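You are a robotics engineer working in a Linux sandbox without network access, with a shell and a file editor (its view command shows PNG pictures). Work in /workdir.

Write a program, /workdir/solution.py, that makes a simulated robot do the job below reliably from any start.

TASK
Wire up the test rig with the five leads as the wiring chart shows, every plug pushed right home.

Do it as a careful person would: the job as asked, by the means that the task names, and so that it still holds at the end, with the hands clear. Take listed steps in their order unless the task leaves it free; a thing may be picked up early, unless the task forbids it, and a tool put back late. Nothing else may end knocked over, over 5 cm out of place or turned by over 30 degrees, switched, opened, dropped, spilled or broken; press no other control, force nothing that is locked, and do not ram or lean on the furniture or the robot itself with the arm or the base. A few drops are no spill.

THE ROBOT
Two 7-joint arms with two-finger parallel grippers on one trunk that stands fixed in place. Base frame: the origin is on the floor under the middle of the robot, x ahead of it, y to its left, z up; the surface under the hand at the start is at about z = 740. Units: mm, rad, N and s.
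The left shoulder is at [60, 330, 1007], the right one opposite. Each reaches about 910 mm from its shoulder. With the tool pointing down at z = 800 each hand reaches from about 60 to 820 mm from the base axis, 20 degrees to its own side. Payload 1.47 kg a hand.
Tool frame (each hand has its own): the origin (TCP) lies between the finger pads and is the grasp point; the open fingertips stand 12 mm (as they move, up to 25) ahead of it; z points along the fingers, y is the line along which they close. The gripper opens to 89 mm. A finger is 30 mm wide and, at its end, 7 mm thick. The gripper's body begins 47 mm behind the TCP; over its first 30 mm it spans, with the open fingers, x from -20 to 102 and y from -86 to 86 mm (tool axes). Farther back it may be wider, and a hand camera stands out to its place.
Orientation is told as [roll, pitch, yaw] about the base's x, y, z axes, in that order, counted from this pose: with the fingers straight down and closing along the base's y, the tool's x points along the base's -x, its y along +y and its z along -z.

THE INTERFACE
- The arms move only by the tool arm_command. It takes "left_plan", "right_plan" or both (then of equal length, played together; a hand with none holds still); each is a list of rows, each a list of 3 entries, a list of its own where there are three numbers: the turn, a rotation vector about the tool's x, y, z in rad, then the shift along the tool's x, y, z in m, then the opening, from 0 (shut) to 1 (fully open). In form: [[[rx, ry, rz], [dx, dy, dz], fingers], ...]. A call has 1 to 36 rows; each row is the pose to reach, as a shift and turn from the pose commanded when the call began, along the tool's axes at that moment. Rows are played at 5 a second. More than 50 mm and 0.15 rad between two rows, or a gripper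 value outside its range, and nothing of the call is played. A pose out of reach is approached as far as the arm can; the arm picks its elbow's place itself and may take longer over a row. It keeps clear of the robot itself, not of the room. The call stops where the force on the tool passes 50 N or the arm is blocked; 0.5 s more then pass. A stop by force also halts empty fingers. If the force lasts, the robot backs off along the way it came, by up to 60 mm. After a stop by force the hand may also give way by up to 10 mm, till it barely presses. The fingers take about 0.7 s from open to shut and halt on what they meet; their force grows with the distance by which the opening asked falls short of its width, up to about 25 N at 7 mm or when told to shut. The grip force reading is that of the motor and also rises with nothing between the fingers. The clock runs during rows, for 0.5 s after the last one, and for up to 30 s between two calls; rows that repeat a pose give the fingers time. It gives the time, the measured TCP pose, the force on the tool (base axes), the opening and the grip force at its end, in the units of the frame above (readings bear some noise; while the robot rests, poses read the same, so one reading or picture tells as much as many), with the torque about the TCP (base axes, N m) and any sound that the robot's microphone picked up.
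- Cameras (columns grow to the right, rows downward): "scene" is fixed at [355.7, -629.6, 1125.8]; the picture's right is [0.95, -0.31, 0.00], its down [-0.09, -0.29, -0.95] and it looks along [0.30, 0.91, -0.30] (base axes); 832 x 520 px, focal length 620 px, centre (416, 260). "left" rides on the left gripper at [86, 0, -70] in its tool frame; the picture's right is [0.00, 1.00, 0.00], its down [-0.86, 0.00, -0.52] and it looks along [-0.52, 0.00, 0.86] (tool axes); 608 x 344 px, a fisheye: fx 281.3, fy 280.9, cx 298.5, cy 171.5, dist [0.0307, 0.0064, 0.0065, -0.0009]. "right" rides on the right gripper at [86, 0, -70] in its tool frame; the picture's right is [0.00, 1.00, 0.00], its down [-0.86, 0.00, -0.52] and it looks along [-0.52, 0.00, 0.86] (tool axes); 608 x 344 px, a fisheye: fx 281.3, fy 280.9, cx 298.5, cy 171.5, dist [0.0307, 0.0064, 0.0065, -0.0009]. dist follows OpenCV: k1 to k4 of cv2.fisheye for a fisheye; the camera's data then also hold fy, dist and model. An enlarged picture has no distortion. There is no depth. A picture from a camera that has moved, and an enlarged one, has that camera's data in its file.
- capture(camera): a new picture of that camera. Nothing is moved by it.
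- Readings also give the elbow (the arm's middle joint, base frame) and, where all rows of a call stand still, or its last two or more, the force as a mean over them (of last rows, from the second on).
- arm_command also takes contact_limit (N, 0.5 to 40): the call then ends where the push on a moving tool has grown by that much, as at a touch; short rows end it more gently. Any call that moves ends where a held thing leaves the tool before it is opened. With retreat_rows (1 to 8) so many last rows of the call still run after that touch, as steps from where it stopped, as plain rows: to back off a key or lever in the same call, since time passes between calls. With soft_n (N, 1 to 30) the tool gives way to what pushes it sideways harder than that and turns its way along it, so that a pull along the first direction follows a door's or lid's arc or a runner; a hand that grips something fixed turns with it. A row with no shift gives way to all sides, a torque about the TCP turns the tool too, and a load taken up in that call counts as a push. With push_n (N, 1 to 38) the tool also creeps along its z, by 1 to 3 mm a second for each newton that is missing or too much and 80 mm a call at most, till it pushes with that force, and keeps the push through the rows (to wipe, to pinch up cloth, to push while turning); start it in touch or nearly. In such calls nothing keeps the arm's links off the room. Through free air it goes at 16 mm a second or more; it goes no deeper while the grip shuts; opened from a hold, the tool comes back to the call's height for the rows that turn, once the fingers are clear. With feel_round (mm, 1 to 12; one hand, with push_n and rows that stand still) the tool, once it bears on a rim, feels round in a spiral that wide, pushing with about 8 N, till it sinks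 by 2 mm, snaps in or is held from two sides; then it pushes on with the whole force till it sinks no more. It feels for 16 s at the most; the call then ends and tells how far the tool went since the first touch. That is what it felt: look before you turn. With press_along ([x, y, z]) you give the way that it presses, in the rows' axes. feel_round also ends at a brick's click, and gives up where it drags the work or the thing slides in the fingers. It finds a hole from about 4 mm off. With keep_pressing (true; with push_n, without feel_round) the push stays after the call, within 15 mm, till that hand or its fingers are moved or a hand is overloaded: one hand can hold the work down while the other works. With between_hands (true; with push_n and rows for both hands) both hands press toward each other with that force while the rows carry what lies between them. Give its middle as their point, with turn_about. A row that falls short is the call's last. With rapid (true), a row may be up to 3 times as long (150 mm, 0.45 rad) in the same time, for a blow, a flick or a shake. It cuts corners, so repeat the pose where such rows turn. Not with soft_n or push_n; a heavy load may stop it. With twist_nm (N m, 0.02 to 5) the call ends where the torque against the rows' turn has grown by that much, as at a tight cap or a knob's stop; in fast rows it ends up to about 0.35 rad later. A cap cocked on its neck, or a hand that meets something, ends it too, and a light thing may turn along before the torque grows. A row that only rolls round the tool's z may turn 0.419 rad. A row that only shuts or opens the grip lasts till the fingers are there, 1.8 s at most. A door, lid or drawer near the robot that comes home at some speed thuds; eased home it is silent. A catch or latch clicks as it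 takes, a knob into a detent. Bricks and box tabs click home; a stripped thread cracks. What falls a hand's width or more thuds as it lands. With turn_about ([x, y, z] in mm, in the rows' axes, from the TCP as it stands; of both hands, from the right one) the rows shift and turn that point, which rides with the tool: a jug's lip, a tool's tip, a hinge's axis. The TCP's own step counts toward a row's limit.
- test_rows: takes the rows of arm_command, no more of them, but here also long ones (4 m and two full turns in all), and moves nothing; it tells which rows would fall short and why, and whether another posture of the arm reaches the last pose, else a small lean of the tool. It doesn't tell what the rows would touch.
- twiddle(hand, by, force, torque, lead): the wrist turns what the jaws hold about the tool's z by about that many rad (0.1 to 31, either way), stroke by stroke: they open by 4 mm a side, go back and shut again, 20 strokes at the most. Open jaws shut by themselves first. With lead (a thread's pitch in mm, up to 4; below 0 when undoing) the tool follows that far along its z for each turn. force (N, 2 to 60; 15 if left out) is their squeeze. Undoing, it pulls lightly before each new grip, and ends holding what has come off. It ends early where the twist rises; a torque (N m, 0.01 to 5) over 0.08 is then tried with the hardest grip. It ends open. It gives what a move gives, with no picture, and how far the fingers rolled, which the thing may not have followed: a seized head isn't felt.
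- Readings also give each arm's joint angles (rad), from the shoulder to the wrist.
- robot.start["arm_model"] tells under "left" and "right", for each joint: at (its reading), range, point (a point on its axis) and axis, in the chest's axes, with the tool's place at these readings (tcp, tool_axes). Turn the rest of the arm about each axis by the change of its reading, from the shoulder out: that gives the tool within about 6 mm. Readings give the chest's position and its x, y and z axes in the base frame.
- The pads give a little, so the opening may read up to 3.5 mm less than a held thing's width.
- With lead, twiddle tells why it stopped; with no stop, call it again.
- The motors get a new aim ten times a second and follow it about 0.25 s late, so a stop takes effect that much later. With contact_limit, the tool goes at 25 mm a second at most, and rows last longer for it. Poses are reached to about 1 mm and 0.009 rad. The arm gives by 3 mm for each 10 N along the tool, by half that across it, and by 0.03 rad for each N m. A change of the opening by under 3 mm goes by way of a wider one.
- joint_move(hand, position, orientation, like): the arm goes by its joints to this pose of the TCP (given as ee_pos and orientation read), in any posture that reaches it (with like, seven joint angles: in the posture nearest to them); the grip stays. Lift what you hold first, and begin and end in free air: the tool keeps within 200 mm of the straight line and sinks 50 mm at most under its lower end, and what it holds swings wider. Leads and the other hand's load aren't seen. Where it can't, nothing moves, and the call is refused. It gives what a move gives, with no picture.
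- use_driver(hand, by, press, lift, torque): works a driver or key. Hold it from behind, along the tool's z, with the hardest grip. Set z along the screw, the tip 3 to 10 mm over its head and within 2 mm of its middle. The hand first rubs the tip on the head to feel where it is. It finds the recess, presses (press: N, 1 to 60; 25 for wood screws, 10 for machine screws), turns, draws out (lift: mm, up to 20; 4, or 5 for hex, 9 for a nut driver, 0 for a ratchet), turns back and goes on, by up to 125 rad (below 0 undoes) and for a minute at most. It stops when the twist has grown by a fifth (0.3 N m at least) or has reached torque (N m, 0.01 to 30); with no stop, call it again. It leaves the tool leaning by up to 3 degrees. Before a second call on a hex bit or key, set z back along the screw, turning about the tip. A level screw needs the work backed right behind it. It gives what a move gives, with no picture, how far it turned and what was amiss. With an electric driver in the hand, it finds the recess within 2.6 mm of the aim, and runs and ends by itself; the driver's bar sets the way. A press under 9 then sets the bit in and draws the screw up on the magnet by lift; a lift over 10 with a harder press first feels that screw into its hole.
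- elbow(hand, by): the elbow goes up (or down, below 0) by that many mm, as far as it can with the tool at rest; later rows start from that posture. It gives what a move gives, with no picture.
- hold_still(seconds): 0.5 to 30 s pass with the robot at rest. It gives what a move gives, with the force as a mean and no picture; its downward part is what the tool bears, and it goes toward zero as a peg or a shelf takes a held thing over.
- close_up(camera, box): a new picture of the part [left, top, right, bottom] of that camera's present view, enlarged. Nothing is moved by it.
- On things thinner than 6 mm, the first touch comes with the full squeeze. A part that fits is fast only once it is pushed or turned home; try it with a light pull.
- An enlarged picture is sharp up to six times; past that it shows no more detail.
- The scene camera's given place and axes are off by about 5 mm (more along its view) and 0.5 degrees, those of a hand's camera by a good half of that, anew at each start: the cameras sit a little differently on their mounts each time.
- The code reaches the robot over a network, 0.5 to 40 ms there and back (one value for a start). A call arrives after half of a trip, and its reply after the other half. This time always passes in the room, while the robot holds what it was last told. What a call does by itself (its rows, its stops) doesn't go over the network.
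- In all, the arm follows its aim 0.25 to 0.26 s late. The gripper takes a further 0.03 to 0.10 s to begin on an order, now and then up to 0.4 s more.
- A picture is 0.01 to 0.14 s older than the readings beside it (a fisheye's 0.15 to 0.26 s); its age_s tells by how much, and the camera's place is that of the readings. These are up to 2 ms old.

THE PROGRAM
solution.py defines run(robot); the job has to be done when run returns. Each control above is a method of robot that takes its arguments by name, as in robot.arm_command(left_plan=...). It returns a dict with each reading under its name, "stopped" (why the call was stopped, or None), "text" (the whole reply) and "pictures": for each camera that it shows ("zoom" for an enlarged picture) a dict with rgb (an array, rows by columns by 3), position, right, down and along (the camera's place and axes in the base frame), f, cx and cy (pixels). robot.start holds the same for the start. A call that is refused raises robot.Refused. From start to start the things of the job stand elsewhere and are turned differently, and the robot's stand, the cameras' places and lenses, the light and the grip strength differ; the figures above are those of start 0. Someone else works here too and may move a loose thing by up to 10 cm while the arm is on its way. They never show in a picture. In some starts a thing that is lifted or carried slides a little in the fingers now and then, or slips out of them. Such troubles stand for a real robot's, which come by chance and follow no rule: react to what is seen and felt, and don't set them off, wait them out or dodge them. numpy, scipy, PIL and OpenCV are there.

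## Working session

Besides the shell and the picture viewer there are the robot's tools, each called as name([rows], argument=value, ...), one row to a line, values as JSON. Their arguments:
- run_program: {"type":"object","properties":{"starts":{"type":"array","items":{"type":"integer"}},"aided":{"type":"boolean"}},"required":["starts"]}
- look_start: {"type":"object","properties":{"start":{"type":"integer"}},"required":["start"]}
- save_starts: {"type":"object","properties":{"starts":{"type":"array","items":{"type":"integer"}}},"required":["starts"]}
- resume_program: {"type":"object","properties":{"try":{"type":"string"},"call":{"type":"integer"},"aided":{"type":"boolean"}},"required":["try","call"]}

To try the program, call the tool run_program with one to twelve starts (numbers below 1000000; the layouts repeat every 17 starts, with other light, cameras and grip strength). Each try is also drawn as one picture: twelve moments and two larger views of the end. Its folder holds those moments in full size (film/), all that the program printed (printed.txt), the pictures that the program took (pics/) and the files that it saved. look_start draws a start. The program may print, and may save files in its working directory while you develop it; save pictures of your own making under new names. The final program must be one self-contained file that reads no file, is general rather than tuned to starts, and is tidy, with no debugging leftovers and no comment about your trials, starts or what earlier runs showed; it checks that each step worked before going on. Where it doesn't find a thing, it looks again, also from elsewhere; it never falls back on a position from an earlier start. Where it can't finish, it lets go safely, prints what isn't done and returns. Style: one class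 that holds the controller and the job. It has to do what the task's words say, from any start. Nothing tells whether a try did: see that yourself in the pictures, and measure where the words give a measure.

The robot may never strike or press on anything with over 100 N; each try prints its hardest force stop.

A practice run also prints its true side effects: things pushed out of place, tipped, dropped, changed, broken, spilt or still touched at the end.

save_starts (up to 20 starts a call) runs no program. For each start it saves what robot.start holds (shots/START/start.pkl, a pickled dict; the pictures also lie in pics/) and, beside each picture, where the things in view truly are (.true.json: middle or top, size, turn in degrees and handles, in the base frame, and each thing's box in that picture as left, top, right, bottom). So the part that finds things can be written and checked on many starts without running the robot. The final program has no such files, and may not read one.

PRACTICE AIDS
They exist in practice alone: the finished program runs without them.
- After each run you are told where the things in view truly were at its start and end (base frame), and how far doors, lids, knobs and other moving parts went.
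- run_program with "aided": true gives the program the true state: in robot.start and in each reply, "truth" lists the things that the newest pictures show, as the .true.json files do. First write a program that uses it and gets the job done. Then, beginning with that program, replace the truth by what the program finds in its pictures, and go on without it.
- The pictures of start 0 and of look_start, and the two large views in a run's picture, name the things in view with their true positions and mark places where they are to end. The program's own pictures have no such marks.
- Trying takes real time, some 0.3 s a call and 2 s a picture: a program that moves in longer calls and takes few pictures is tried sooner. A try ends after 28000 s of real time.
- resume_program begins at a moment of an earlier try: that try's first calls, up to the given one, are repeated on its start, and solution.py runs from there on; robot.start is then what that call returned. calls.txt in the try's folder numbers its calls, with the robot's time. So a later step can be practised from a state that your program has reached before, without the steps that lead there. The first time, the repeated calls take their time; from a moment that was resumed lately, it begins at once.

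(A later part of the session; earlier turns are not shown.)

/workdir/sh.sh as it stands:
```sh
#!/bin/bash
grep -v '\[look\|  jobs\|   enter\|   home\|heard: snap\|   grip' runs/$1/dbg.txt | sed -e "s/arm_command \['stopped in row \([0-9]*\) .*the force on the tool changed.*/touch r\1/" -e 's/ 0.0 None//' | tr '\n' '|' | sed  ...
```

View /workdir/runs/017_start3/film.png

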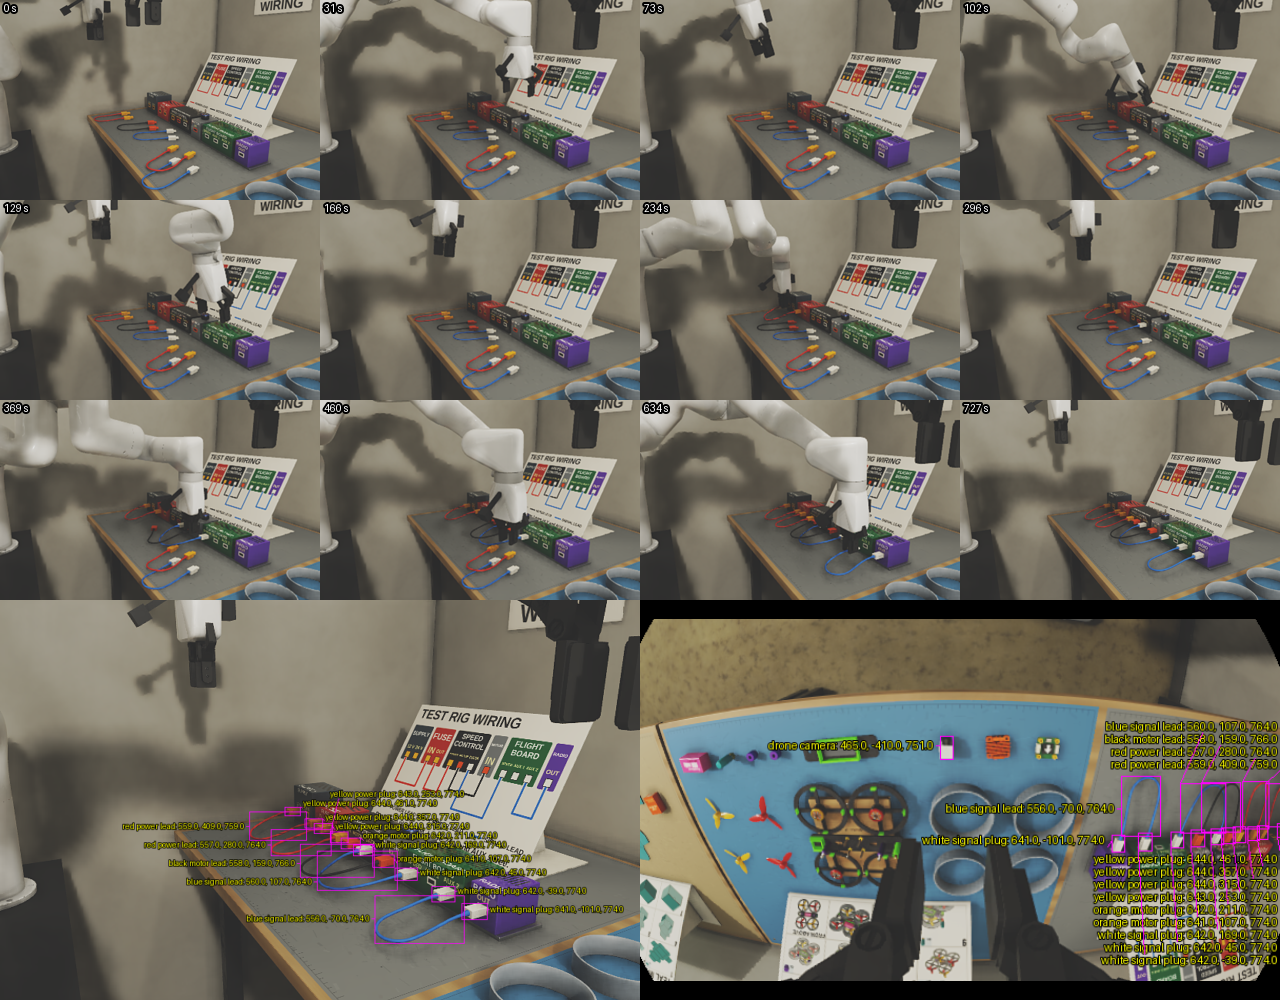

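run_program(starts=[5,6,7,8,9,10,11,12,13,14,15,16], aided=true)

```text
start 5: the program ran to its end; ended at 812 s after 447 calls; force stops 0; side effects: none; picture: runs/018_start5/film.png
truly, at the start (base frame, mm): red power lead middle [371.0, 327.0, 744.0]; yellow power plug middle [456.0, 367.0, 746.0], turned -85.0 degrees; yellow power plug middle [461.0, 302.0, 747.0], turned -85.0 degrees; red power lead middle [470.0, 83.0, 748.0]; yellow power plug middle [562.0, 105.0, 746.0], turned -104.0 degrees; yellow power plug middle [547.0, 43.0, 747.0], turned -103.0 degrees; black motor lead middle [454.0, 310.0, 743.0]; orange motor plug middle [541.0, 339.0, 746.0], turned -92.0 degrees; orange motor plug middle [539.0, 275.0, 746.0], turned -92.0 degrees; blue signal lead middle [394.0, 165.0, 743.0]; white signal plug middle [476.0, 206.0, 746.0], turned -84.0 degrees; white signal plug middle [483.0, 142.0, 746.0], turned -84.0 degrees; blue signal lead middle [383.0, 65.0, 743.0]; white signal plug middle [474.0, 56.0, 746.0], turned -117.0 degrees; white signal plug middle [446.0, -2.0, 746.0], turned -116.0 degrees; propeller duct middle [530.0, -253.0, 753.0], turned -90.0 degrees
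truly, at the end (base frame, mm): red power lead middle [508.0, 409.0, 764.0]; yellow power plug middle [594.0, 461.0, 774.0], turned -90.0 degrees; yellow power plug middle [594.0, 357.0, 774.0], turned -90.0 degrees; red power lead middle [509.0, 273.0, 777.0]; yellow power plug middle [594.0, 315.0, 774.0], turned -90.0 degrees; yellow power plug middle [594.0, 253.0, 774.0], turned -90.0 degrees; black motor lead middle [508.0, 159.0, 763.0]; orange motor plug middle [592.0, 211.0, 774.0], turned -90.0 degrees; orange motor plug middle [591.0, 107.0, 774.0], turned -90.0 degrees; blue signal lead middle [506.0, -70.0, 764.0]; white signal plug middle [591.0, -39.0, 774.0], turned -90.0 degrees; white signal plug middle [592.0, -101.0, 774.0], turned -90.0 degrees; blue signal lead middle [510.0, 107.0, 766.0]; white signal plug middle [592.0, 169.0, 774.0], turned -90.0 degrees; white signal plug middle [592.0, 45.0, 774.0], turned -90.0 degrees; drone camera middle [415.0, -410.0, 751.0], turned 180.0 degrees
wired 10 looks 88

start 6: the program ran to its end; ended at 1518 s after 649 calls; force stops 0; side effects: none; picture: runs/018_start6/film.png
truly, at the start (base frame, mm): red power lead middle [368.0, 340.0, 744.0]; yellow power plug middle [435.0, 406.0, 746.0], turned -65.0 degrees; yellow power plug middle [459.0, 353.0, 747.0], turned -60.0 degrees; red power lead middle [351.0, -4.0, 743.0]; yellow power plug middle [431.0, 45.0, 746.0], turned -78.0 degrees; yellow power plug middle [444.0, -17.0, 746.0], turned -78.0 degrees; black motor lead middle [359.0, 286.0, 745.0]; orange motor plug middle [456.0, 289.0, 746.0], turned -104.0 degrees; orange motor plug middle [424.0, 226.0, 746.0], turned -109.0 degrees; blue signal lead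 middle [425.0, 241.0, 743.0]; white signal plug middle [509.0, 277.0, 746.0], turned -88.0 degrees; white signal plug middle [512.0, 213.0, 746.0], turned -88.0 degrees; blue signal lead middle [388.0, -113.0, 743.0]; white signal plug middle [466.0, -65.0, 746.0], turned -79.0 degrees; white signal plug middle [478.0, -128.0, 746.0], turned -79.0 degrees; propeller duct middle [480.0, -303.0, 753.0], turned -90.0 degrees
truly, at the end (base frame, mm): red power lead middle [423.0, 280.0, 747.0]; yellow power plug middle [422.0, 357.0, 747.0], turned -162.0 degrees; yellow power plug middle [453.0, 362.0, 747.0], turned 146.0 degrees; red power lead middle [268.0, 180.0, 740.0]; yellow power plug middle [366.0, 204.0, 746.0], turned -91.0 degrees; yellow power plug middle [338.0, 116.0, 746.0], turned -111.0 degrees; black motor lead middle [459.0, 109.0, 763.0]; orange motor plug middle [541.0, 161.0, 774.0], turned -90.0 degrees; orange motor plug middle [541.0, 57.0, 774.0], turned -90.0 degrees; blue signal lead middle [460.0, 57.0, 766.0]; white signal plug middle [542.0, 119.0, 774.0], turned -90.0 degrees; white signal plug middle [542.0, -5.0, 774.0], turned -90.0 degrees; blue signal lead middle [456.0, -120.0, 764.0]; white signal plug middle [542.0, -89.0, 774.0], turned -90.0 degrees; white signal plug middle [542.0, -151.0, 774.0], turned -90.0 degrees; drone camera middle [365.0, -460.0, 751.0], turned -180.0 degrees
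wired 6 looks 135

start 7: the program ran to its end; ended at 654 s after 380 calls; force stops 0; side effects: none; picture: runs/018_start7/film.png
truly, at the start (base frame, mm): red power lead middle [461.0, 331.0, 743.0]; yellow power plug middle [526.0, 398.0, 746.0], turned -62.0 degrees; yellow power plug middle [556.0, 341.0, 746.0], turned -62.0 degrees; red power lead middle [395.0, 43.0, 743.0]; yellow power plug middle [488.0, 42.0, 746.0], turned -110.0 degrees; yellow power plug middle [466.0, -18.0, 746.0], turned -110.0 degrees; black motor lead middle [378.0, 232.0, 743.0]; orange motor plug middle [455.0, 282.0, 746.0], turned -77.0 degrees; orange motor plug middle [469.0, 220.0, 746.0], turned -77.0 degrees; blue signal lead middle [474.0, 211.0, 743.0]; white signal plug middle [565.0, 227.0, 746.0], turned -101.0 degrees; white signal plug middle [553.0, 164.0, 746.0], turned -101.0 degrees; blue signal lead middle [451.0, -61.0, 743.0]; white signal plug middle [540.0, -42.0, 746.0], turned -98.0 degrees; white signal plug middle [531.0, -105.0, 746.0], turned -98.0 degrees; flight controller middle [418.0, -310.0, 744.0], turned 0.0 degrees
truly, at the end (base frame, mm): red power lead middle [508.0, 362.0, 764.0]; yellow power plug middle [593.0, 411.0, 774.0], turned -90.0 degrees; yellow power plug middle [593.0, 307.0, 774.0], turned -90.0 degrees; red power lead middle [506.0, 234.0, 763.0]; yellow power plug middle [593.0, 265.0, 774.0], turned -90.0 degrees; yellow power plug middle [593.0, 203.0, 774.0], turned -90.0 degrees; black motor lead middle [508.0, 109.0, 763.0]; orange motor plug middle [591.0, 161.0, 774.0], turned -90.0 degrees; orange motor plug middle [591.0, 57.0, 774.0], turned -91.0 degrees; blue signal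 lead middle [510.0, 57.0, 765.0]; white signal plug middle [592.0, 119.0, 774.0], turned -90.0 degrees; white signal plug middle [592.0, -5.0, 774.0], turned -90.0 degrees; blue signal lead middle [506.0, -120.0, 765.0]; white signal plug middle [592.0, -89.0, 774.0], turned -90.0 degrees; white signal plug middle [591.0, -151.0, 774.0], turned -90.0 degrees; drone camera middle [415.0, -460.0, 751.0], turned -180.0 degrees
wired 10 looks 76

start 8: the program ran to its end; ended at 702 s after 403 calls; force stops 0; side effects: none; picture: runs/018_start8/film.png
truly, at the start (base frame, mm): red power lead middle [570.0, 465.0, 743.0]; yellow power plug middle [662.0, 451.0, 746.0], turned -119.0 degrees; yellow power plug middle [632.0, 395.0, 746.0], turned -119.0 degrees; red power lead middle [495.0, 67.0, 743.0]; yellow power plug middle [587.0, 50.0, 746.0], turned -121.0 degrees; yellow power plug middle [554.0, -5.0, 746.0], turned -121.0 degrees; black motor lead middle [495.0, 288.0, 743.0]; orange motor plug middle [586.0, 302.0, 746.0], turned -102.0 degrees; orange motor plug middle [572.0, 239.0, 746.0], turned -102.0 degrees; blue signal lead middle [560.0, 202.0, 743.0]; white signal plug middle [654.0, 218.0, 746.0], turned -108.0 degrees; white signal plug middle [634.0, 157.0, 746.0], turned -108.0 degrees; blue signal lead middle [491.0, -85.0, 743.0]; white signal plug middle [581.0, -106.0, 746.0], turned -124.0 degrees; white signal plug middle [545.0, -159.0, 746.0], turned -124.0 degrees; flight controller middle [518.0, -310.0, 744.0], turned 0.0 degrees
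truly, at the end (base frame, mm): red power lead middle [608.0, 359.0, 764.0]; yellow power plug middle [693.0, 411.0, 774.0], turned -90.0 degrees; yellow power plug middle [693.0, 307.0, 774.0], turned -90.0 degrees; red power lead middle [606.0, 234.0, 764.0]; yellow power plug middle [694.0, 265.0, 774.0], turned -90.0 degrees; yellow power plug middle [693.0, 203.0, 774.0], turned -90.0 degrees; black motor lead middle [608.0, 109.0, 766.0]; orange motor plug middle [691.0, 161.0, 774.0], turned -90.0 degrees; orange motor plug middle [691.0, 57.0, 774.0], turned -90.0 degrees; blue signal lead middle [611.0, 49.0, 764.0]; white signal plug middle [692.0, 119.0, 774.0], turned -90.0 degrees; white signal plug middle [692.0, -5.0, 774.0], turned -90.0 degrees; blue signal lead middle [606.0, -120.0, 765.0]; white signal plug middle [692.0, -89.0, 774.0], turned -90.0 degrees; white signal plug middle [692.0, -151.0, 774.0], turned -90.0 degrees; drone camera middle [515.0, -460.0, 751.0], turned -180.0 degrees
wired 10 looks 82

start 9: the program ran to its end; ended at 681 s after 378 calls; force stops 0; side effects: none; picture: runs/018_start9/film.png
truly, at the start (base frame, mm): red power lead middle [460.0, 437.0, 743.0]; yellow power plug middle [553.0, 431.0, 746.0], turned -114.0 degrees; yellow power plug middle [527.0, 372.0, 746.0], turned -114.0 degrees; red power lead middle [454.0, 4.0, 743.0]; yellow power plug middle [545.0, 27.0, 746.0], turned -96.0 degrees; yellow power plug middle [539.0, -37.0, 746.0], turned -96.0 degrees; black motor lead middle [406.0, 194.0, 745.0]; orange motor plug middle [497.0, 189.0, 746.0], turned -111.0 degrees; orange motor plug middle [474.0, 134.0, 746.0], turned -111.0 degrees; blue signal lead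 middle [451.0, 151.0, 743.0]; white signal plug middle [541.0, 137.0, 746.0], turned -119.0 degrees; white signal plug middle [510.0, 81.0, 746.0], turned -119.0 degrees; blue signal lead middle [501.0, -83.0, 743.0]; white signal plug middle [592.0, -90.0, 746.0], turned -115.0 degrees; white signal plug middle [565.0, -148.0, 746.0], turned -115.0 degrees; flight controller middle [468.0, -310.0, 744.0], turned 0.0 degrees
truly, at the end (base frame, mm): red power lead middle [559.0, 359.0, 760.0]; yellow power plug middle [644.0, 411.0, 774.0], turned -90.0 degrees; yellow power plug middle [644.0, 307.0, 774.0], turned -90.0 degrees; red power lead middle [556.0, 234.0, 763.0]; yellow power plug middle [644.0, 265.0, 774.0], turned -90.0 degrees; yellow power plug middle [643.0, 203.0, 774.0], turned -90.0 degrees; black motor lead middle [558.0, 109.0, 765.0]; orange motor plug middle [642.0, 161.0, 774.0], turned -90.0 degrees; orange motor plug middle [641.0, 57.0, 774.0], turned -90.0 degrees; blue signal lead middle [560.0, 57.0, 763.0]; white signal plug middle [642.0, 119.0, 774.0], turned -90.0 degrees; white signal plug middle [641.0, -5.0, 774.0], turned -90.0 degrees; blue signal lead middle [556.0, -120.0, 765.0]; white signal plug middle [641.0, -89.0, 774.0], turned -90.0 degrees; white signal plug middle [641.0, -151.0, 774.0], turned -90.0 degrees; drone camera middle [465.0, -460.0, 751.0], turned 180.0 degrees
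wired 10 looks 75

start 10: the program ran to its end; ended at 671 s after 377 calls; force stops 0; side effects: none; picture: runs/018_start10/film.png
truly, at the start (base frame, mm): red power lead middle [501.0, 438.0, 743.0]; yellow power plug middle [595.0, 438.0, 746.0], turned -110.0 degrees; yellow power plug middle [573.0, 378.0, 746.0], turned -110.0 degrees; red power lead middle [462.0, 78.0, 743.0]; yellow power plug middle [555.0, 78.0, 746.0], turned -110.0 degrees; yellow power plug middle [534.0, 18.0, 746.0], turned -110.0 degrees; black motor lead middle [464.0, 254.0, 743.0]; orange motor plug middle [536.0, 311.0, 746.0], turned -72.0 degrees; orange motor plug middle [555.0, 250.0, 746.0], turned -72.0 degrees; blue signal lead middle [497.0, 179.0, 743.0]; white signal plug middle [588.0, 196.0, 746.0], turned -100.0 degrees; white signal plug middle [577.0, 133.0, 746.0], turned -100.0 degrees; blue signal lead middle [393.0, 24.0, 743.0]; white signal plug middle [479.0, 56.0, 746.0], turned -90.0 degrees; white signal plug middle [478.0, -8.0, 746.0], turned -90.0 degrees; flight controller middle [468.0, -260.0, 744.0], turned 0.0 degrees
truly, at the end (base frame, mm): red power lead middle [558.0, 409.0, 764.0]; yellow power plug middle [644.0, 461.0, 774.0], turned -90.0 degrees; yellow power plug middle [644.0, 357.0, 774.0], turned -90.0 degrees; red power lead middle [558.0, 284.0, 760.0]; yellow power plug middle [644.0, 315.0, 774.0], turned -90.0 degrees; yellow power plug middle [644.0, 253.0, 774.0], turned -90.0 degrees; black motor lead middle [558.0, 159.0, 765.0]; orange motor plug middle [642.0, 211.0, 774.0], turned -90.0 degrees; orange motor plug middle [641.0, 107.0, 774.0], turned -90.0 degrees; blue signal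 lead middle [560.0, 107.0, 763.0]; white signal plug middle [642.0, 169.0, 774.0], turned -90.0 degrees; white signal plug middle [642.0, 45.0, 774.0], turned -90.0 degrees; blue signal lead middle [556.0, -70.0, 764.0]; white signal plug middle [642.0, -39.0, 774.0], turned -90.0 degrees; white signal plug middle [641.0, -101.0, 774.0], turned -90.0 degrees; drone camera middle [465.0, -410.0, 751.0], turned 180.0 degrees
wired 10 looks 77

start 11: the program ran to its end; ended at 712 s after 390 calls; force stops 0; side effects: none; picture: runs/018_start11/film.png
truly, at the start (base frame, mm): red power lead middle [505.0, 478.0, 743.0]; yellow power plug middle [599.0, 473.0, 746.0], turned -113.0 degrees; yellow power plug middle [574.0, 414.0, 746.0], turned -113.0 degrees; red power lead middle [500.0, 2.0, 743.0]; yellow power plug middle [563.0, 71.0, 746.0], turned -62.0 degrees; yellow power plug middle [592.0, 15.0, 746.0], turned -62.0 degrees; black motor lead middle [462.0, 241.0, 743.0]; orange motor plug middle [554.0, 242.0, 746.0], turned -110.0 degrees; orange motor plug middle [532.0, 182.0, 746.0], turned -110.0 degrees; blue signal lead middle [548.0, 160.0, 743.0]; white signal plug middle [632.0, 169.0, 746.0], turned -94.0 degrees; white signal plug middle [627.0, 105.0, 746.0], turned -94.0 degrees; blue signal lead middle [525.0, -80.0, 743.0]; white signal plug middle [617.0, -81.0, 746.0], turned -111.0 degrees; white signal plug middle [594.0, -141.0, 746.0], turned -111.0 degrees; flight controller middle [518.0, -260.0, 744.0], turned 0.0 degrees
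truly, at the end (base frame, mm): red power lead middle [609.0, 409.0, 760.0]; yellow power plug middle [693.0, 461.0, 774.0], turned -90.0 degrees; yellow power plug middle [693.0, 357.0, 774.0], turned -90.0 degrees; red power lead middle [606.0, 284.0, 764.0]; yellow power plug middle [693.0, 315.0, 774.0], turned -90.0 degrees; yellow power plug middle [693.0, 253.0, 774.0], turned -90.0 degrees; black motor lead middle [608.0, 159.0, 765.0]; orange motor plug middle [691.0, 211.0, 774.0], turned -90.0 degrees; orange motor plug middle [691.0, 107.0, 774.0], turned -90.0 degrees; blue signal lead middle [611.0, 116.0, 764.0]; white signal plug middle [691.0, 169.0, 774.0], turned -90.0 degrees; white signal plug middle [692.0, 45.0, 774.0], turned -90.0 degrees; blue signal lead middle [606.0, -70.0, 764.0]; white signal plug middle [691.0, -39.0, 774.0], turned -90.0 degrees; white signal plug middle [692.0, -101.0, 774.0], turned -90.0 degrees; drone camera middle [515.0, -410.0, 751.0], turned -180.0 degrees
wired 10 looks 76

start 12: the program ran to its end; ended at 650 s after 370 calls; force stops 0; side effects: none; picture: runs/018_start12/film.png
truly, at the start (base frame, mm): red power lead middle [367.0, 442.0, 743.0]; yellow power plug middle [459.0, 423.0, 746.0], turned -122.0 degrees; yellow power plug middle [425.0, 368.0, 746.0], turned -122.0 degrees; red power lead middle [387.0, 81.0, 743.0]; yellow power plug middle [481.0, 83.0, 746.0], turned -108.0 degrees; yellow power plug middle [460.0, 23.0, 746.0], turned -108.0 degrees; black motor lead middle [397.0, 318.0, 743.0]; orange motor plug middle [483.0, 358.0, 746.0], turned -93.0 degrees; orange motor plug middle [480.0, 295.0, 746.0], turned -93.0 degrees; blue signal lead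 middle [504.0, 92.0, 743.0]; white signal plug middle [567.0, 87.0, 746.0], turned -89.0 degrees; white signal plug middle [568.0, 23.0, 746.0], turned -89.0 degrees; blue signal lead middle [421.0, -10.0, 743.0]; white signal plug middle [509.0, -34.0, 746.0], turned -126.0 degrees; white signal plug middle [472.0, -86.0, 746.0], turned -125.0 degrees; propeller duct middle [530.0, -253.0, 753.0], turned -90.0 degrees
truly, at the end (base frame, mm): red power lead middle [508.0, 409.0, 764.0]; yellow power plug middle [594.0, 461.0, 774.0], turned -90.0 degrees; yellow power plug middle [594.0, 357.0, 774.0], turned -90.0 degrees; red power lead middle [508.0, 283.0, 759.0]; yellow power plug middle [594.0, 315.0, 774.0], turned -90.0 degrees; yellow power plug middle [594.0, 253.0, 774.0], turned -90.0 degrees; black motor lead middle [510.0, 149.0, 765.0]; orange motor plug middle [592.0, 211.0, 774.0], turned -90.0 degrees; orange motor plug middle [592.0, 107.0, 774.0], turned -90.0 degrees; blue signal lead middle [521.0, 127.0, 762.0]; white signal plug middle [592.0, 169.0, 774.0], turned -90.0 degrees; white signal plug middle [591.0, 45.0, 774.0], turned -90.0 degrees; blue signal lead middle [506.0, -70.0, 765.0]; white signal plug middle [591.0, -39.0, 774.0], turned -90.0 degrees; white signal plug middle [591.0, -101.0, 774.0], turned -90.0 degrees; drone camera middle [415.0, -410.0, 751.0], turned 180.0 degrees
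wired 10 looks 75

start 13: the program ran to its end; ended at 638 s after 370 calls; force stops 0; side effects: none; picture: runs/018_start13/film.png
truly, at the start (base frame, mm): red power lead middle [462.0, 353.0, 743.0]; yellow power plug middle [543.0, 400.0, 746.0], turned -80.0 degrees; yellow power plug middle [554.0, 337.0, 746.0], turned -80.0 degrees; red power lead middle [493.0, -15.0, 743.0]; yellow power plug middle [577.0, 19.0, 746.0], turned -83.0 degrees; yellow power plug middle [585.0, -44.0, 746.0], turned -83.0 degrees; black motor lead middle [509.0, 281.0, 743.0]; orange motor plug middle [601.0, 287.0, 746.0], turned -107.0 degrees; orange motor plug middle [583.0, 226.0, 746.0], turned -107.0 degrees; blue signal lead middle [492.0, 147.0, 743.0]; white signal plug middle [584.0, 145.0, 746.0], turned -112.0 degrees; white signal plug middle [560.0, 85.0, 746.0], turned -112.0 degrees; blue signal lead middle [432.0, -124.0, 743.0]; white signal plug middle [495.0, -57.0, 746.0], turned -64.0 degrees; white signal plug middle [523.0, -115.0, 746.0], turned -63.0 degrees; flight controller middle [468.0, -310.0, 744.0], turned 0.0 degrees
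truly, at the end (base frame, mm): red power lead middle [558.0, 359.0, 764.0]; yellow power plug middle [644.0, 411.0, 774.0], turned -90.0 degrees; yellow power plug middle [644.0, 307.0, 774.0], turned -90.0 degrees; red power lead middle [557.0, 242.0, 764.0]; yellow power plug middle [644.0, 265.0, 774.0], turned -90.0 degrees; yellow power plug middle [644.0, 203.0, 774.0], turned -90.0 degrees; black motor lead middle [558.0, 109.0, 766.0]; orange motor plug middle [642.0, 161.0, 774.0], turned -90.0 degrees; orange motor plug middle [642.0, 57.0, 774.0], turned -90.0 degrees; blue signal lead middle [560.0, 57.0, 764.0]; white signal plug middle [642.0, 119.0, 774.0], turned -90.0 degrees; white signal plug middle [641.0, -5.0, 774.0], turned -90.0 degrees; blue signal lead middle [556.0, -120.0, 764.0]; white signal plug middle [641.0, -89.0, 774.0], turned -90.0 degrees; white signal plug middle [641.0, -151.0, 774.0], turned -90.0 degrees; drone camera middle [465.0, -460.0, 751.0], turned 180.0 degrees
wired 10 looks 75

start 14: the program ran to its end; ended at 646 s after 365 calls; force stops 0; side effects: none; picture: runs/018_start14/film.png
truly, at the start (base frame, mm): red power lead middle [357.0, 393.0, 743.0]; yellow power plug middle [439.0, 437.0, 746.0], turned -82.0 degrees; yellow power plug middle [448.0, 373.0, 746.0], turned -82.0 degrees; red power lead middle [363.0, 55.0, 743.0]; yellow power plug middle [451.0, 86.0, 746.0], turned -91.0 degrees; yellow power plug middle [450.0, 22.0, 746.0], turned -91.0 degrees; black motor lead middle [335.0, 317.0, 743.0]; orange motor plug middle [426.0, 302.0, 746.0], turned -120.0 degrees; orange motor plug middle [394.0, 246.0, 746.0], turned -120.0 degrees; blue signal lead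 middle [394.0, 285.0, 751.0]; white signal plug middle [483.0, 291.0, 746.0], turned -107.0 degrees; white signal plug middle [464.0, 230.0, 746.0], turned -107.0 degrees; blue signal lead middle [406.0, -126.0, 743.0]; white signal plug middle [482.0, -74.0, 746.0], turned -76.0 degrees; white signal plug middle [497.0, -137.0, 746.0], turned -76.0 degrees; propeller duct middle [480.0, -253.0, 753.0], turned -90.0 degrees
truly, at the end (base frame, mm): red power lead middle [458.0, 409.0, 764.0]; yellow power plug middle [544.0, 461.0, 774.0], turned -90.0 degrees; yellow power plug middle [544.0, 357.0, 774.0], turned -90.0 degrees; red power lead middle [458.0, 284.0, 760.0]; yellow power plug middle [544.0, 315.0, 774.0], turned -90.0 degrees; yellow power plug middle [544.0, 253.0, 774.0], turned -90.0 degrees; black motor lead middle [457.0, 159.0, 769.0]; orange motor plug middle [542.0, 211.0, 774.0], turned -90.0 degrees; orange motor plug middle [542.0, 107.0, 774.0], turned -90.0 degrees; blue signal lead middle [461.0, 107.0, 772.0]; white signal plug middle [542.0, 169.0, 774.0], turned -90.0 degrees; white signal plug middle [541.0, 45.0, 774.0], turned -90.0 degrees; blue signal lead middle [457.0, -70.0, 763.0]; white signal plug middle [542.0, -39.0, 774.0], turned -90.0 degrees; white signal plug middle [541.0, -101.0, 774.0], turned -90.0 degrees; drone camera middle [365.0, -410.0, 751.0], turned 180.0 degrees
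wired 10 looks 73

start 15: the program ran to its end; ended at 1044 s after 604 calls; force stops 0; side effects: none; picture: runs/018_start15/film.png
truly, at the start (base frame, mm): red power lead middle [423.0, 398.0, 743.0]; yellow power plug middle [506.0, 441.0, 746.0], turned -82.0 degrees; yellow power plug middle [515.0, 378.0, 746.0], turned -82.0 degrees; red power lead middle [371.0, 140.0, 743.0]; yellow power plug middle [452.0, 187.0, 747.0], turned -80.0 degrees; yellow power plug middle [464.0, 124.0, 746.0], turned -80.0 degrees; black motor lead middle [458.0, 307.0, 743.0]; orange motor plug middle [543.0, 341.0, 746.0], turned -89.0 degrees; orange motor plug middle [545.0, 277.0, 746.0], turned -89.0 degrees; blue signal lead middle [454.0, 171.0, 743.0]; white signal plug middle [529.0, 224.0, 746.0], turned -75.0 degrees; white signal plug middle [545.0, 162.0, 746.0], turned -75.0 degrees; blue signal lead middle [415.0, -106.0, 743.0]; white signal plug middle [476.0, -38.0, 746.0], turned -63.0 degrees; white signal plug middle [506.0, -94.0, 746.0], turned -62.0 degrees; propeller duct middle [530.0, -253.0, 753.0], turned -90.0 degrees
truly, at the end (base frame, mm): red power lead middle [507.0, 284.0, 762.0]; yellow power plug middle [594.0, 315.0, 774.0], turned -90.0 degrees; yellow power plug middle [594.0, 253.0, 774.0], turned -90.0 degrees; red power lead middle [508.0, 409.0, 764.0]; yellow power plug middle [594.0, 461.0, 774.0], turned -90.0 degrees; yellow power plug middle [594.0, 357.0, 774.0], turned -90.0 degrees; black motor lead middle [508.0, 159.0, 766.0]; orange motor plug middle [592.0, 211.0, 774.0], turned -90.0 degrees; orange motor plug middle [592.0, 107.0, 774.0], turned -90.0 degrees; blue signal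 lead middle [510.0, 107.0, 764.0]; white signal plug middle [592.0, 169.0, 774.0], turned -90.0 degrees; white signal plug middle [591.0, 45.0, 774.0], turned -90.0 degrees; blue signal lead middle [506.0, -70.0, 765.0]; white signal plug middle [592.0, -39.0, 774.0], turned -90.0 degrees; white signal plug middle [591.0, -101.0, 774.0], turned -90.0 degrees; drone camera middle [415.0, -410.0, 751.0], turned 180.0 degrees
wired 10 looks 119

start 16: the program ran to its end; ended at 1048 s after 592 calls; force stops 0; side effects: none; picture: runs/018_start16/film.png
truly, at the start (base frame, mm): red power lead middle [445.0, 391.0, 743.0]; yellow power plug middle [539.0, 399.0, 746.0], turned -105.0 degrees; yellow power plug middle [522.0, 337.0, 746.0], turned -105.0 degrees; red power lead middle [399.0, 69.0, 743.0]; yellow power plug middle [476.0, 123.0, 747.0], turned -75.0 degrees; yellow power plug middle [492.0, 60.0, 747.0], turned -74.0 degrees; black motor lead middle [437.0, 240.0, 743.0]; orange motor plug middle [520.0, 280.0, 746.0], turned -84.0 degrees; orange motor plug middle [526.0, 217.0, 746.0], turned -84.0 degrees; blue signal lead middle [462.0, 133.0, 743.0]; white signal plug middle [541.0, 172.0, 746.0], turned -92.0 degrees; white signal plug middle [539.0, 108.0, 746.0], turned -92.0 degrees; blue signal lead middle [441.0, 10.0, 744.0]; white signal plug middle [532.0, 2.0, 746.0], turned -116.0 degrees; white signal plug middle [505.0, -56.0, 746.0], turned -115.0 degrees; flight controller middle [468.0, -310.0, 744.0], turned 0.0 degrees
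truly, at the end (base frame, mm): red power lead middle [558.0, 359.0, 764.0]; yellow power plug middle [644.0, 411.0, 774.0], turned -90.0 degrees; yellow power plug middle [644.0, 307.0, 774.0], turned -90.0 degrees; red power lead middle [558.0, 234.0, 759.0]; yellow power plug middle [644.0, 265.0, 774.0], turned -90.0 degrees; yellow power plug middle [644.0, 203.0, 774.0], turned -90.0 degrees; black motor lead middle [558.0, 109.0, 766.0]; orange motor plug middle [642.0, 161.0, 774.0], turned -90.0 degrees; orange motor plug middle [641.0, 57.0, 774.0], turned -90.0 degrees; blue signal lead middle [566.0, 48.0, 765.0]; white signal plug middle [642.0, 119.0, 774.0], turned -90.0 degrees; white signal plug middle [642.0, -5.0, 774.0], turned -90.0 degrees; blue signal lead middle [556.0, -119.0, 771.0]; white signal plug middle [642.0, -89.0, 774.0], turned -90.0 degrees; white signal plug middle [641.0, -151.0, 774.0], turned -90.0 degrees; drone camera middle [465.0, -460.0, 751.0], turned 180.0 degrees
wired 10 looks 119
```

```bash
cd /workdir; ls shots | wc -l; ls shots/20 shots/20/pics
```

```text
57
shots/20:
pics
start.pkl

shots/20/pics:
000_left.json
000_left.png
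000_left.true.json
000_right.json
000_right.png
000_right.true.json
000_scene.json
000_scene.png
000_scene.true.json
```

```bash
cd /workdir; ./sh.sh 018_start6 520 | cut -c1-520
```

```text
t 105.2 s(-87,-475,12)(-74,-539,11) p(-124,-366,11)(-111,-428,11) p(-120,-6,25)(-95,-60,30)<m0.5 s(-43,-134,2)(-40,-197,1)<m1.0 m(-97,-120,-13)(-129,-183,-19)<p0.5| plan 12.9 MOVE left power [-125. -366.] -> [-190. -286.] None expect [-168. -408.]| > 122.2 63 touch r4
t 133.1 s(-87,-476,11)(-74,-539,11) s(-43,-134,2)(-41,-197,1)<m1.0 p(-120,-6,25)(-95,-60,30)<m0.5 m(-97,-120,-13)(-129,-182,-20)<p0.5 p(-203,-375,-16)(-490,-290,163?)| plan 10.6 MOVE left motor [ -98. -120.] -> MOTOR 0.0 expect [ -53. -306.]| > 153.0 77 touch r7| socket MOTOR [-0.18 -0.03 0.08] 0.99
t 208.1 m(W)(-37,-308,-2) s(-87,-476,11)(-74,-539,11) s(-42,-134,0)(-40,-197,2)<p1.0 p(-98,-68,61)(-123,-72,108) p(-203,-375,-16)(-489,-290,163?)| plan 6.1 MOVE left motor [ -37. -309.] -> MOTOR IN None expect [ -13. -250.]| socket MOTOR IN [-0.09 -0.21 0.05] 0.96
t 245.8 s(-86,-475,11)(-74,-539,11) s(-42,-134,0)(-40,-197,2)<p1.0 p(-98,-68,61)(-123,-72,108) p(-188,-285,0)(-203,-374,-16)| plan 5.7 plan 5.9 plan 6.6 plan 6.7 plan 7.6 plan 7.6 plan 7.6 plan 7.7 plan 7.7 plan 8.0 plan 8.1 plan 8.4 plan 8.9 MOVE left power [-123. -72.] -> FUSE IN None expect [-74. -47.]| > 265.0 132 touch r6|Trouble: the fingers met something beside a power plug
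t 297.8 s(-87,-475,12)(-74,-539,11) s(-41,-135,1)(-40,-197,2)<p1.0 p(-97,-67,61)(-122,-72,109) p(-188,-286,0)(-203,-375,-16)| plan 5.8 plan 5.9 plan 6.6 plan 7.6 plan 7.6 plan 7.8 plan 8.1 plan 8.2 plan 8.5 plan 10.3 plan 10.6 MOVE left signal [ -42. -135.] -> DATA 110.0 expect [ -86. -406.]| socket DATA [ 0.09 -0.48 0.04] 1.0
t 358.9 s(W)(-100,-398,-50) s(-87,-475,11)(-74,-539,11) p(-104,-65,51)(-129,-66,102) p(-203,-375,-16)(-489,-289,163?)| plan 3.0 MOVE left signal [-101. -398.] -> SPEED None expect [ -13. -292.]| socket SPEED [ 0.02 -0.35 0.07] 0.96
t 404.7 s(-87,-475,12)(-74,-539,11) p(-104,-65,51)(-129,-66,102) p(-203,-375,-16)(-489,-290,163?)| plan 2.5 plan 3.3 plan 3.4 plan 3.7 plan 4.6 plan 4.8 plan 5.4 plan 5.5 plan 5.6 plan 5.8 plan 6.2 plan 6.3 plan 8.6 MOVE left power [-130. -67.] -> FUSE IN None expect [-77. -43.]| > 428.6 206 touch r6|Trouble: the fingers met something beside a power plug
t 460.6 s(-86,-475,12)(-74,-539,12) p(-104,-64,52)(-129,-66,101) p(-188,-286,0)(-203,-374,-16)| plan 2.4 plan 3.2 plan 3.3 plan 3.5 plan 3.6 plan 4.4 plan 4.7 plan 5.3 plan 5.4 plan 5.4 plan 5.7 plan 5.8 plan 6.2 plan 10.3 plan 12.4 MOVE left power [-129. -67.] -> FUSE IN None expect [-77. -42.]| > 475.8 224 touch r6|Trouble: the fingers met something beside a power plug
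t 507.7 s(-87,-476,12)(-74,-539,12) p(-104,-64,53)(-129,-66,102) p(-188,-285,0)(-203,-375,-16)| plan 2.4 plan 3.2 plan 3.3 plan 3.5 plan 3.6 plan 4.4 plan 5.3 plan 5.4 plan 5.5 plan 5.7 plan 5.9 plan 6.0 plan 6.3 plan 11.6 plan 13.2 plan 16.0 plan 16.4 MOVE left power [-129. -67.] -> FUSE IN None expect [-77. -42.]| > 523.0 242 touch r6|Trouble: the fingers met something beside a power plug
t 555.1 s(-87,-476,11)(-74,-539,11) p(-104,-63,53)(-129,-66,101) p(-188,-286,0)(-203,-375,-16)| plan 2.4 plan 3.2 plan 3.3 plan 3.5 plan 3.6 plan 4.4 plan 5.3 plan 5.4 plan 5.5 plan 5.7 plan 6.0 plan 6.0 plan 6.3 plan 13.0 plan 13.2 plan 16.0 plan 19.9 plan 20.4 MOVE left power [-129. -66.] -> FUSE IN None expect [-77. -41.]| > 570.7 260 touch r6|Trouble: the fingers met something beside a power plug
t 602.2 s(-86,-475,12)(-74,-539,12) p(-103,-62,53)(-129,-65,103) p(-188,-286,0)(-203,-375,-16)| plan 2.4 plan 3.2 plan 3.3 plan 3.5 plan 3.6 plan 4.4 plan 5.3 plan 5.4 plan 5.5 plan 5.7 plan 6.0 plan 6.4 plan 9.6 plan 13.2 plan 14.6 plan 16.0 plan 19.9 plan 24.4 MOVE left power [-129. -65.] -> FUSE IN None expect [-77. -40.]| > 618.6 278 touch r6|Trouble: the fingers met something beside a power plug
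t 651.6 s(-86,-476,11)(-74,-539,11) p(-104,-61,54)(-129,-64,102) p(-188,-286,0)(-203,-375,-16)| plan 3.1 plan 4.0 plan 4.4 plan 4.4 plan 4.7 plan 5.9 plan 6.2 plan 6.4 plan 7.0 plan 7.1 plan 7.2 plan 7.5 plan 12.9 plan 14.4 plan 17.1 plan 17.2 plan 20.7 plan 29.4 MOVE left power [-130. -64.] -> FUSE IN None expect [-77. -39.]| > 667.6 296 touch r6|Trouble: the fingers met something beside a power plug
t 700.3 s(-87,-476,11)(-75,-539,11) p(-103,-61,54)(-129,-64,103) p(-188,-286,0)(-203,-375,-16)| plan 4.4 plan 4.7 plan 5.3 plan 5.4 plan 5.6 plan 7.1 plan 7.6 plan 7.9 plan 8.1 plan 8.3 plan 8.7 plan 8.8 plan 15.0 plan 16.3 plan 18.7 plan 19.7 plan 21.8 plan 33.7 MOVE left power [-129. -64.] -> FUSE IN None expect [-77. -39.]| > 717.7 314 touch r6|Trouble: the fingers met something beside a power plug
t 749.8 s(-86,-476,12)(-74,-539,12) p(-103,-60,55)(-128,-63,104) p(-188,-285,0)(-203,-375,-16)| plan 4.0 MOVE left signal [ -87. -476.] -> AUX 2 None expect [ -58. -555.]| socket AUX 2 [-0.13 -0.5 0.08] 0.88
t 779.7 s(W)(-33,-558,-4) p(-103,-60,55)(-128,-63,104) p(-188,-285,0)(-203,-375,-16)| plan 5.2 MOVE right signal [ -34. -558.] -> RADIO OUT None expect [ -13. -500.]| socket RADIO OUT [ 0.19 -0.03 0.03] 0.99
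t 821.2 p(-103,-60,55)(-128,-63,104) p(-188,-285,0)(-203,-374,-16)| plan 2.2 plan 3.0 plan 3.1 plan 3.4 plan 3.4 plan 4.3 plan 5.2 plan 5.3 plan 5.3 plan 5.6 plan 6.1 plan 6.4 plan 13.1 plan 14.2 plan 15.8 plan 18.8 plan 19.8 plan 36.3 MOVE left power [-129. -64.] -> FUSE IN None expect [-77. -38.]| > 836.8 379 touch r6|Trouble: the fingers met something beside a power plug
t 868.8 p(-102,-59,55)(-127,-62,104) p(-188,-285,0)(-203,-375,-16)| plan 2.3 plan 3.0 plan 3.2 plan 3.4 plan 3.5 plan 4.3 plan 5.2 plan 5.3 plan 5.4 plan 5.6 plan 6.2 plan 6.5 plan 13.1 plan 15.4 plan 15.8 plan 19.1 plan 19.8 plan 40.3 MOVE left power [-128. -63.] -> FUSE IN None expect [-76. -37.]| > 883.0 397 touch r6|Trouble: the fingers met something beside a power plug
t 914.1 p(-101,-58,55)(-127,-62,105) p(-188,-285,0)(-203,-374,-16)| plan 2.3 plan 3.0 plan 3.2 plan 3.4 plan 3.5 plan 4.3 plan 5.2 plan 5.3 plan 5.4 plan 5.6 plan 6.2 plan 6.6 plan 13.1 plan 15.8 plan 16.5 plan 19.8 plan 20.6 plan 44.3 MOVE left power [-128. -62.] -> FUSE IN None expect [-76. -36.]| > 930.2 415 touch r6|Trouble: the fingers met something beside a power plug
t 962.5 p(-101,-58,56)(-127,-62,105) p(-188,-286,0)(-203,-374,-16)| plan 2.3 plan 3.1 plan 3.2 plan 3.4 plan 3.5 plan 4.3 plan 5.2 plan 5.3 plan 5.4 plan 5.6 plan 6.3 plan 6.7 plan 13.2 plan 15.9 plan 17.8 plan 19.9 plan 21.9 plan 44.6 MOVE left power [-189. -286.] -> [-190. -206.] None expect [-204. -328.]| > 982.2 437 touch r4
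t 1017.4 p(-101,-58,56)(-127,-62,105) p(-188,-206,1)(-487,-212,-178?)| plan 2.1 plan 2.9 plan 3.0 plan 3.3 plan 3.3 plan 4.2 plan 5.1 plan 5.2 plan 5.2 plan 6.1 plan 6.5 plan 8.5 plan 15.7 plan 16.0 plan 17.6 plan 19.7 plan 21.7 plan 41.5 plan 45.8 plan 48.2 MOVE left power [-128. -63.] -> FUSE IN None expect [-76. -36.]| > 1033.1 456 touch r6|Trouble: the fingers met something beside a power plug
t 1065.8 p(-101,-57,57)(-127,-62,105) p(-189,-206,1)(-220,-338,-36)| plan 2.7 plan 3.5 plan 3.6 plan 3.9 plan 4.2 plan 5.2 plan 6.2 plan 6.3 plan 6.3 plan 7.1 plan 7.4 plan 9.3 plan 16.3 plan 17.4 plan 19.7 plan 19.8 plan 24.1 plan 42.2 plan 46.6 plan 53.2 MOVE left power [-127. -63.] -> FUSE IN None expect [-76. -36.]| > 1081.2 474 touch r6|Trouble: the fingers met something beside a power plug
t 1114.3 p(-100,-57,57)(-126,-62,106) p(-486,-189,173?)(-189,-206,1)| plan 3.4 plan 3.7 plan 4.3 plan 4.5 plan 5.1 plan 5.7 plan 6.9 plan 6.9 plan 7.4 plan 7.7 plan 8.4 plan 8.7 plan 15.8 plan 17.1 plan 20.7 plan 22.0 plan 27.5 plan 43.5 plan 47.6 plan 57.7 MOVE left power [-127. -63.] -> POWER None expect [-75. -86.]| > 1130.1 492 touch r6|Trouble: the fingers met something beside a power plug
t 1162.5 p(-100,-57,57)(-126,-62,107) p(-189,-205,1)(-221,-337,-37)| plan 4.9 plan 5.0 plan 5.4 plan 6.1 plan 6.3 plan 6.9 plan 8.3 plan 8.3 plan 8.6 plan 8.8 plan 9.0 plan 10.1 MOVE left power [-189. -206.] -> [-190. -126.] None expect [-215. -248.]
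t 1201.2 p(-100,-56,57)(-126,-62,107) p(-188,-126,0)(-240,-270,-49)| plan 5.1 plan 5.8 plan 6.1 plan 6.4 plan 7.9 plan 8.2 plan 9.2 plan 9.6 plan 9.9 plan 10.9 plan 11.5 MOVE left power [-189. -127.] -> [-190. -207.] None expect [-228. -283.]| > 1219.6 532 touch r4
t 1231.7 p(-100,-57,57)(-126,-62,107) p(-484,-163,171?)(-189,-206,0)| plan 5.0 plan 6.1 plan 6.3 plan 7.1 plan 7.8 plan 8.1 plan 8.1 plan 8.4 plan 8.8 plan 10.6 plan 10.9 plan 11.1 plan 19.4 plan 19.7 plan 22.4 plan 25.0 plan 28.8 plan 45.9 plan 49.1 plan 63.6 plan 63.8 MOVE left power [-127. -62.] -> POWER None expect [-75. -86.]| > 1257.4 546 touch r6|Trouble: the fingers met something beside a power plug
t 1290.1 p(-99,-56,56)(-126,-61,107) p(-484,-163,171?)(-189,-206,0)| plan 6.5 plan 6.6 plan 7.1 plan 7.6 plan 7.8 plan 8.0 plan 9.7 plan 9.8 plan 10.2 plan 10.3 plan 10.4 plan 10.6 plan 18.3 plan 22.0 plan 23.0 plan 25.4 plan 30.6 plan 44.4 plan 48.6 plan 63.9 plan 66.3 MOVE left power [-126. -61.] -> POWER None expect [-75. -86.]| > 1305.8 564 touch r6|Trouble: the fingers met something beside a power plug
t 1337.2 p(-99,-55,56)(-126,-60,106) p(-471,-117,156?)(-189,-206,0)| plan 6.7 plan 7.7 plan 8.4 plan 8.4 plan 8.5 plan 9.3 plan 10.8 plan 11.1 plan 11.6 plan 11.7 plan 12.1 plan 14.9 plan 18.6 plan 24.1 plan 25.8 plan 31.4 plan 35.5 plan 48.6 plan 50.2 plan 65.9 plan 72.1 MOVE left power [-126. -61.] -> FUSE IN None expect [-75. -34.]| > 1354.3 582 touch r6|Trouble: the fingers met something beside a power plug
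t 1386.6 p(-99,-55,57)(-125,-60,105) p(-460,-96,148?)(-189,-206,0)| plan 7.8 plan 8.4 plan 8.5 plan 8.9 plan 9.2 plan 9.5 plan 10.3 plan 10.7 plan 11.5 plan 11.9 plan 12.7 plan 15.6 plan 18.1 plan 22.2 plan 24.4 plan 29.0 plan 38.0 plan 48.8 plan 49.8 plan 67.0 plan 70.9 MOVE left power [-126. -60.] -> POWER 0.0 expect [ -53. -152.]| > 1405.5 602 touch r6|Trouble: the fingers met something beside a power plug
t 1437.6 p(-100,-55,57)(-125,-60,106) p(-484,-163,171?)(-189,-206,0)| plan 7.2 plan 8.1 plan 8.7 plan 10.4 plan 12.1 plan 12.3 plan 12.3 plan 13.1 plan 15.3 plan 15.4 plan 16.4 plan 17.3 plan 24.9 plan 28.4 plan 29.3 plan 31.6 plan 35.9 plan 53.0 plan 57.0 plan 68.9 plan 77.0 MOVE left power [-126. -60.] -> [-190. -140.] None expect [-165. -55.]| > 1457.1 622 touch r6|Trouble: the fingers met something beside a power plug
t 1489.0 p(-99,-54,57)(-125,-60,107) p(-479,-140,163?)(-189,-206,0)| plan 8.5 plan 9.7 plan 10.2 plan 10.7 plan 11.4 plan 12.5 plan 14.1 plan 14.6 plan 15.3 plan 16.2 plan 21.8 plan 22.7 plan 27.5 plan 36.6 plan 53.7 plan 56.9 plan 67.2 plan 81.9 MOVE left power [-125. -60.] -> POWER 110.0 expect [-86. -94.]| > 1506.7 642 touch r6|Trouble: the fingers met something beside a power plug|Not done: 12 V - FUSE IN, FUSE OUT - POWER|
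```

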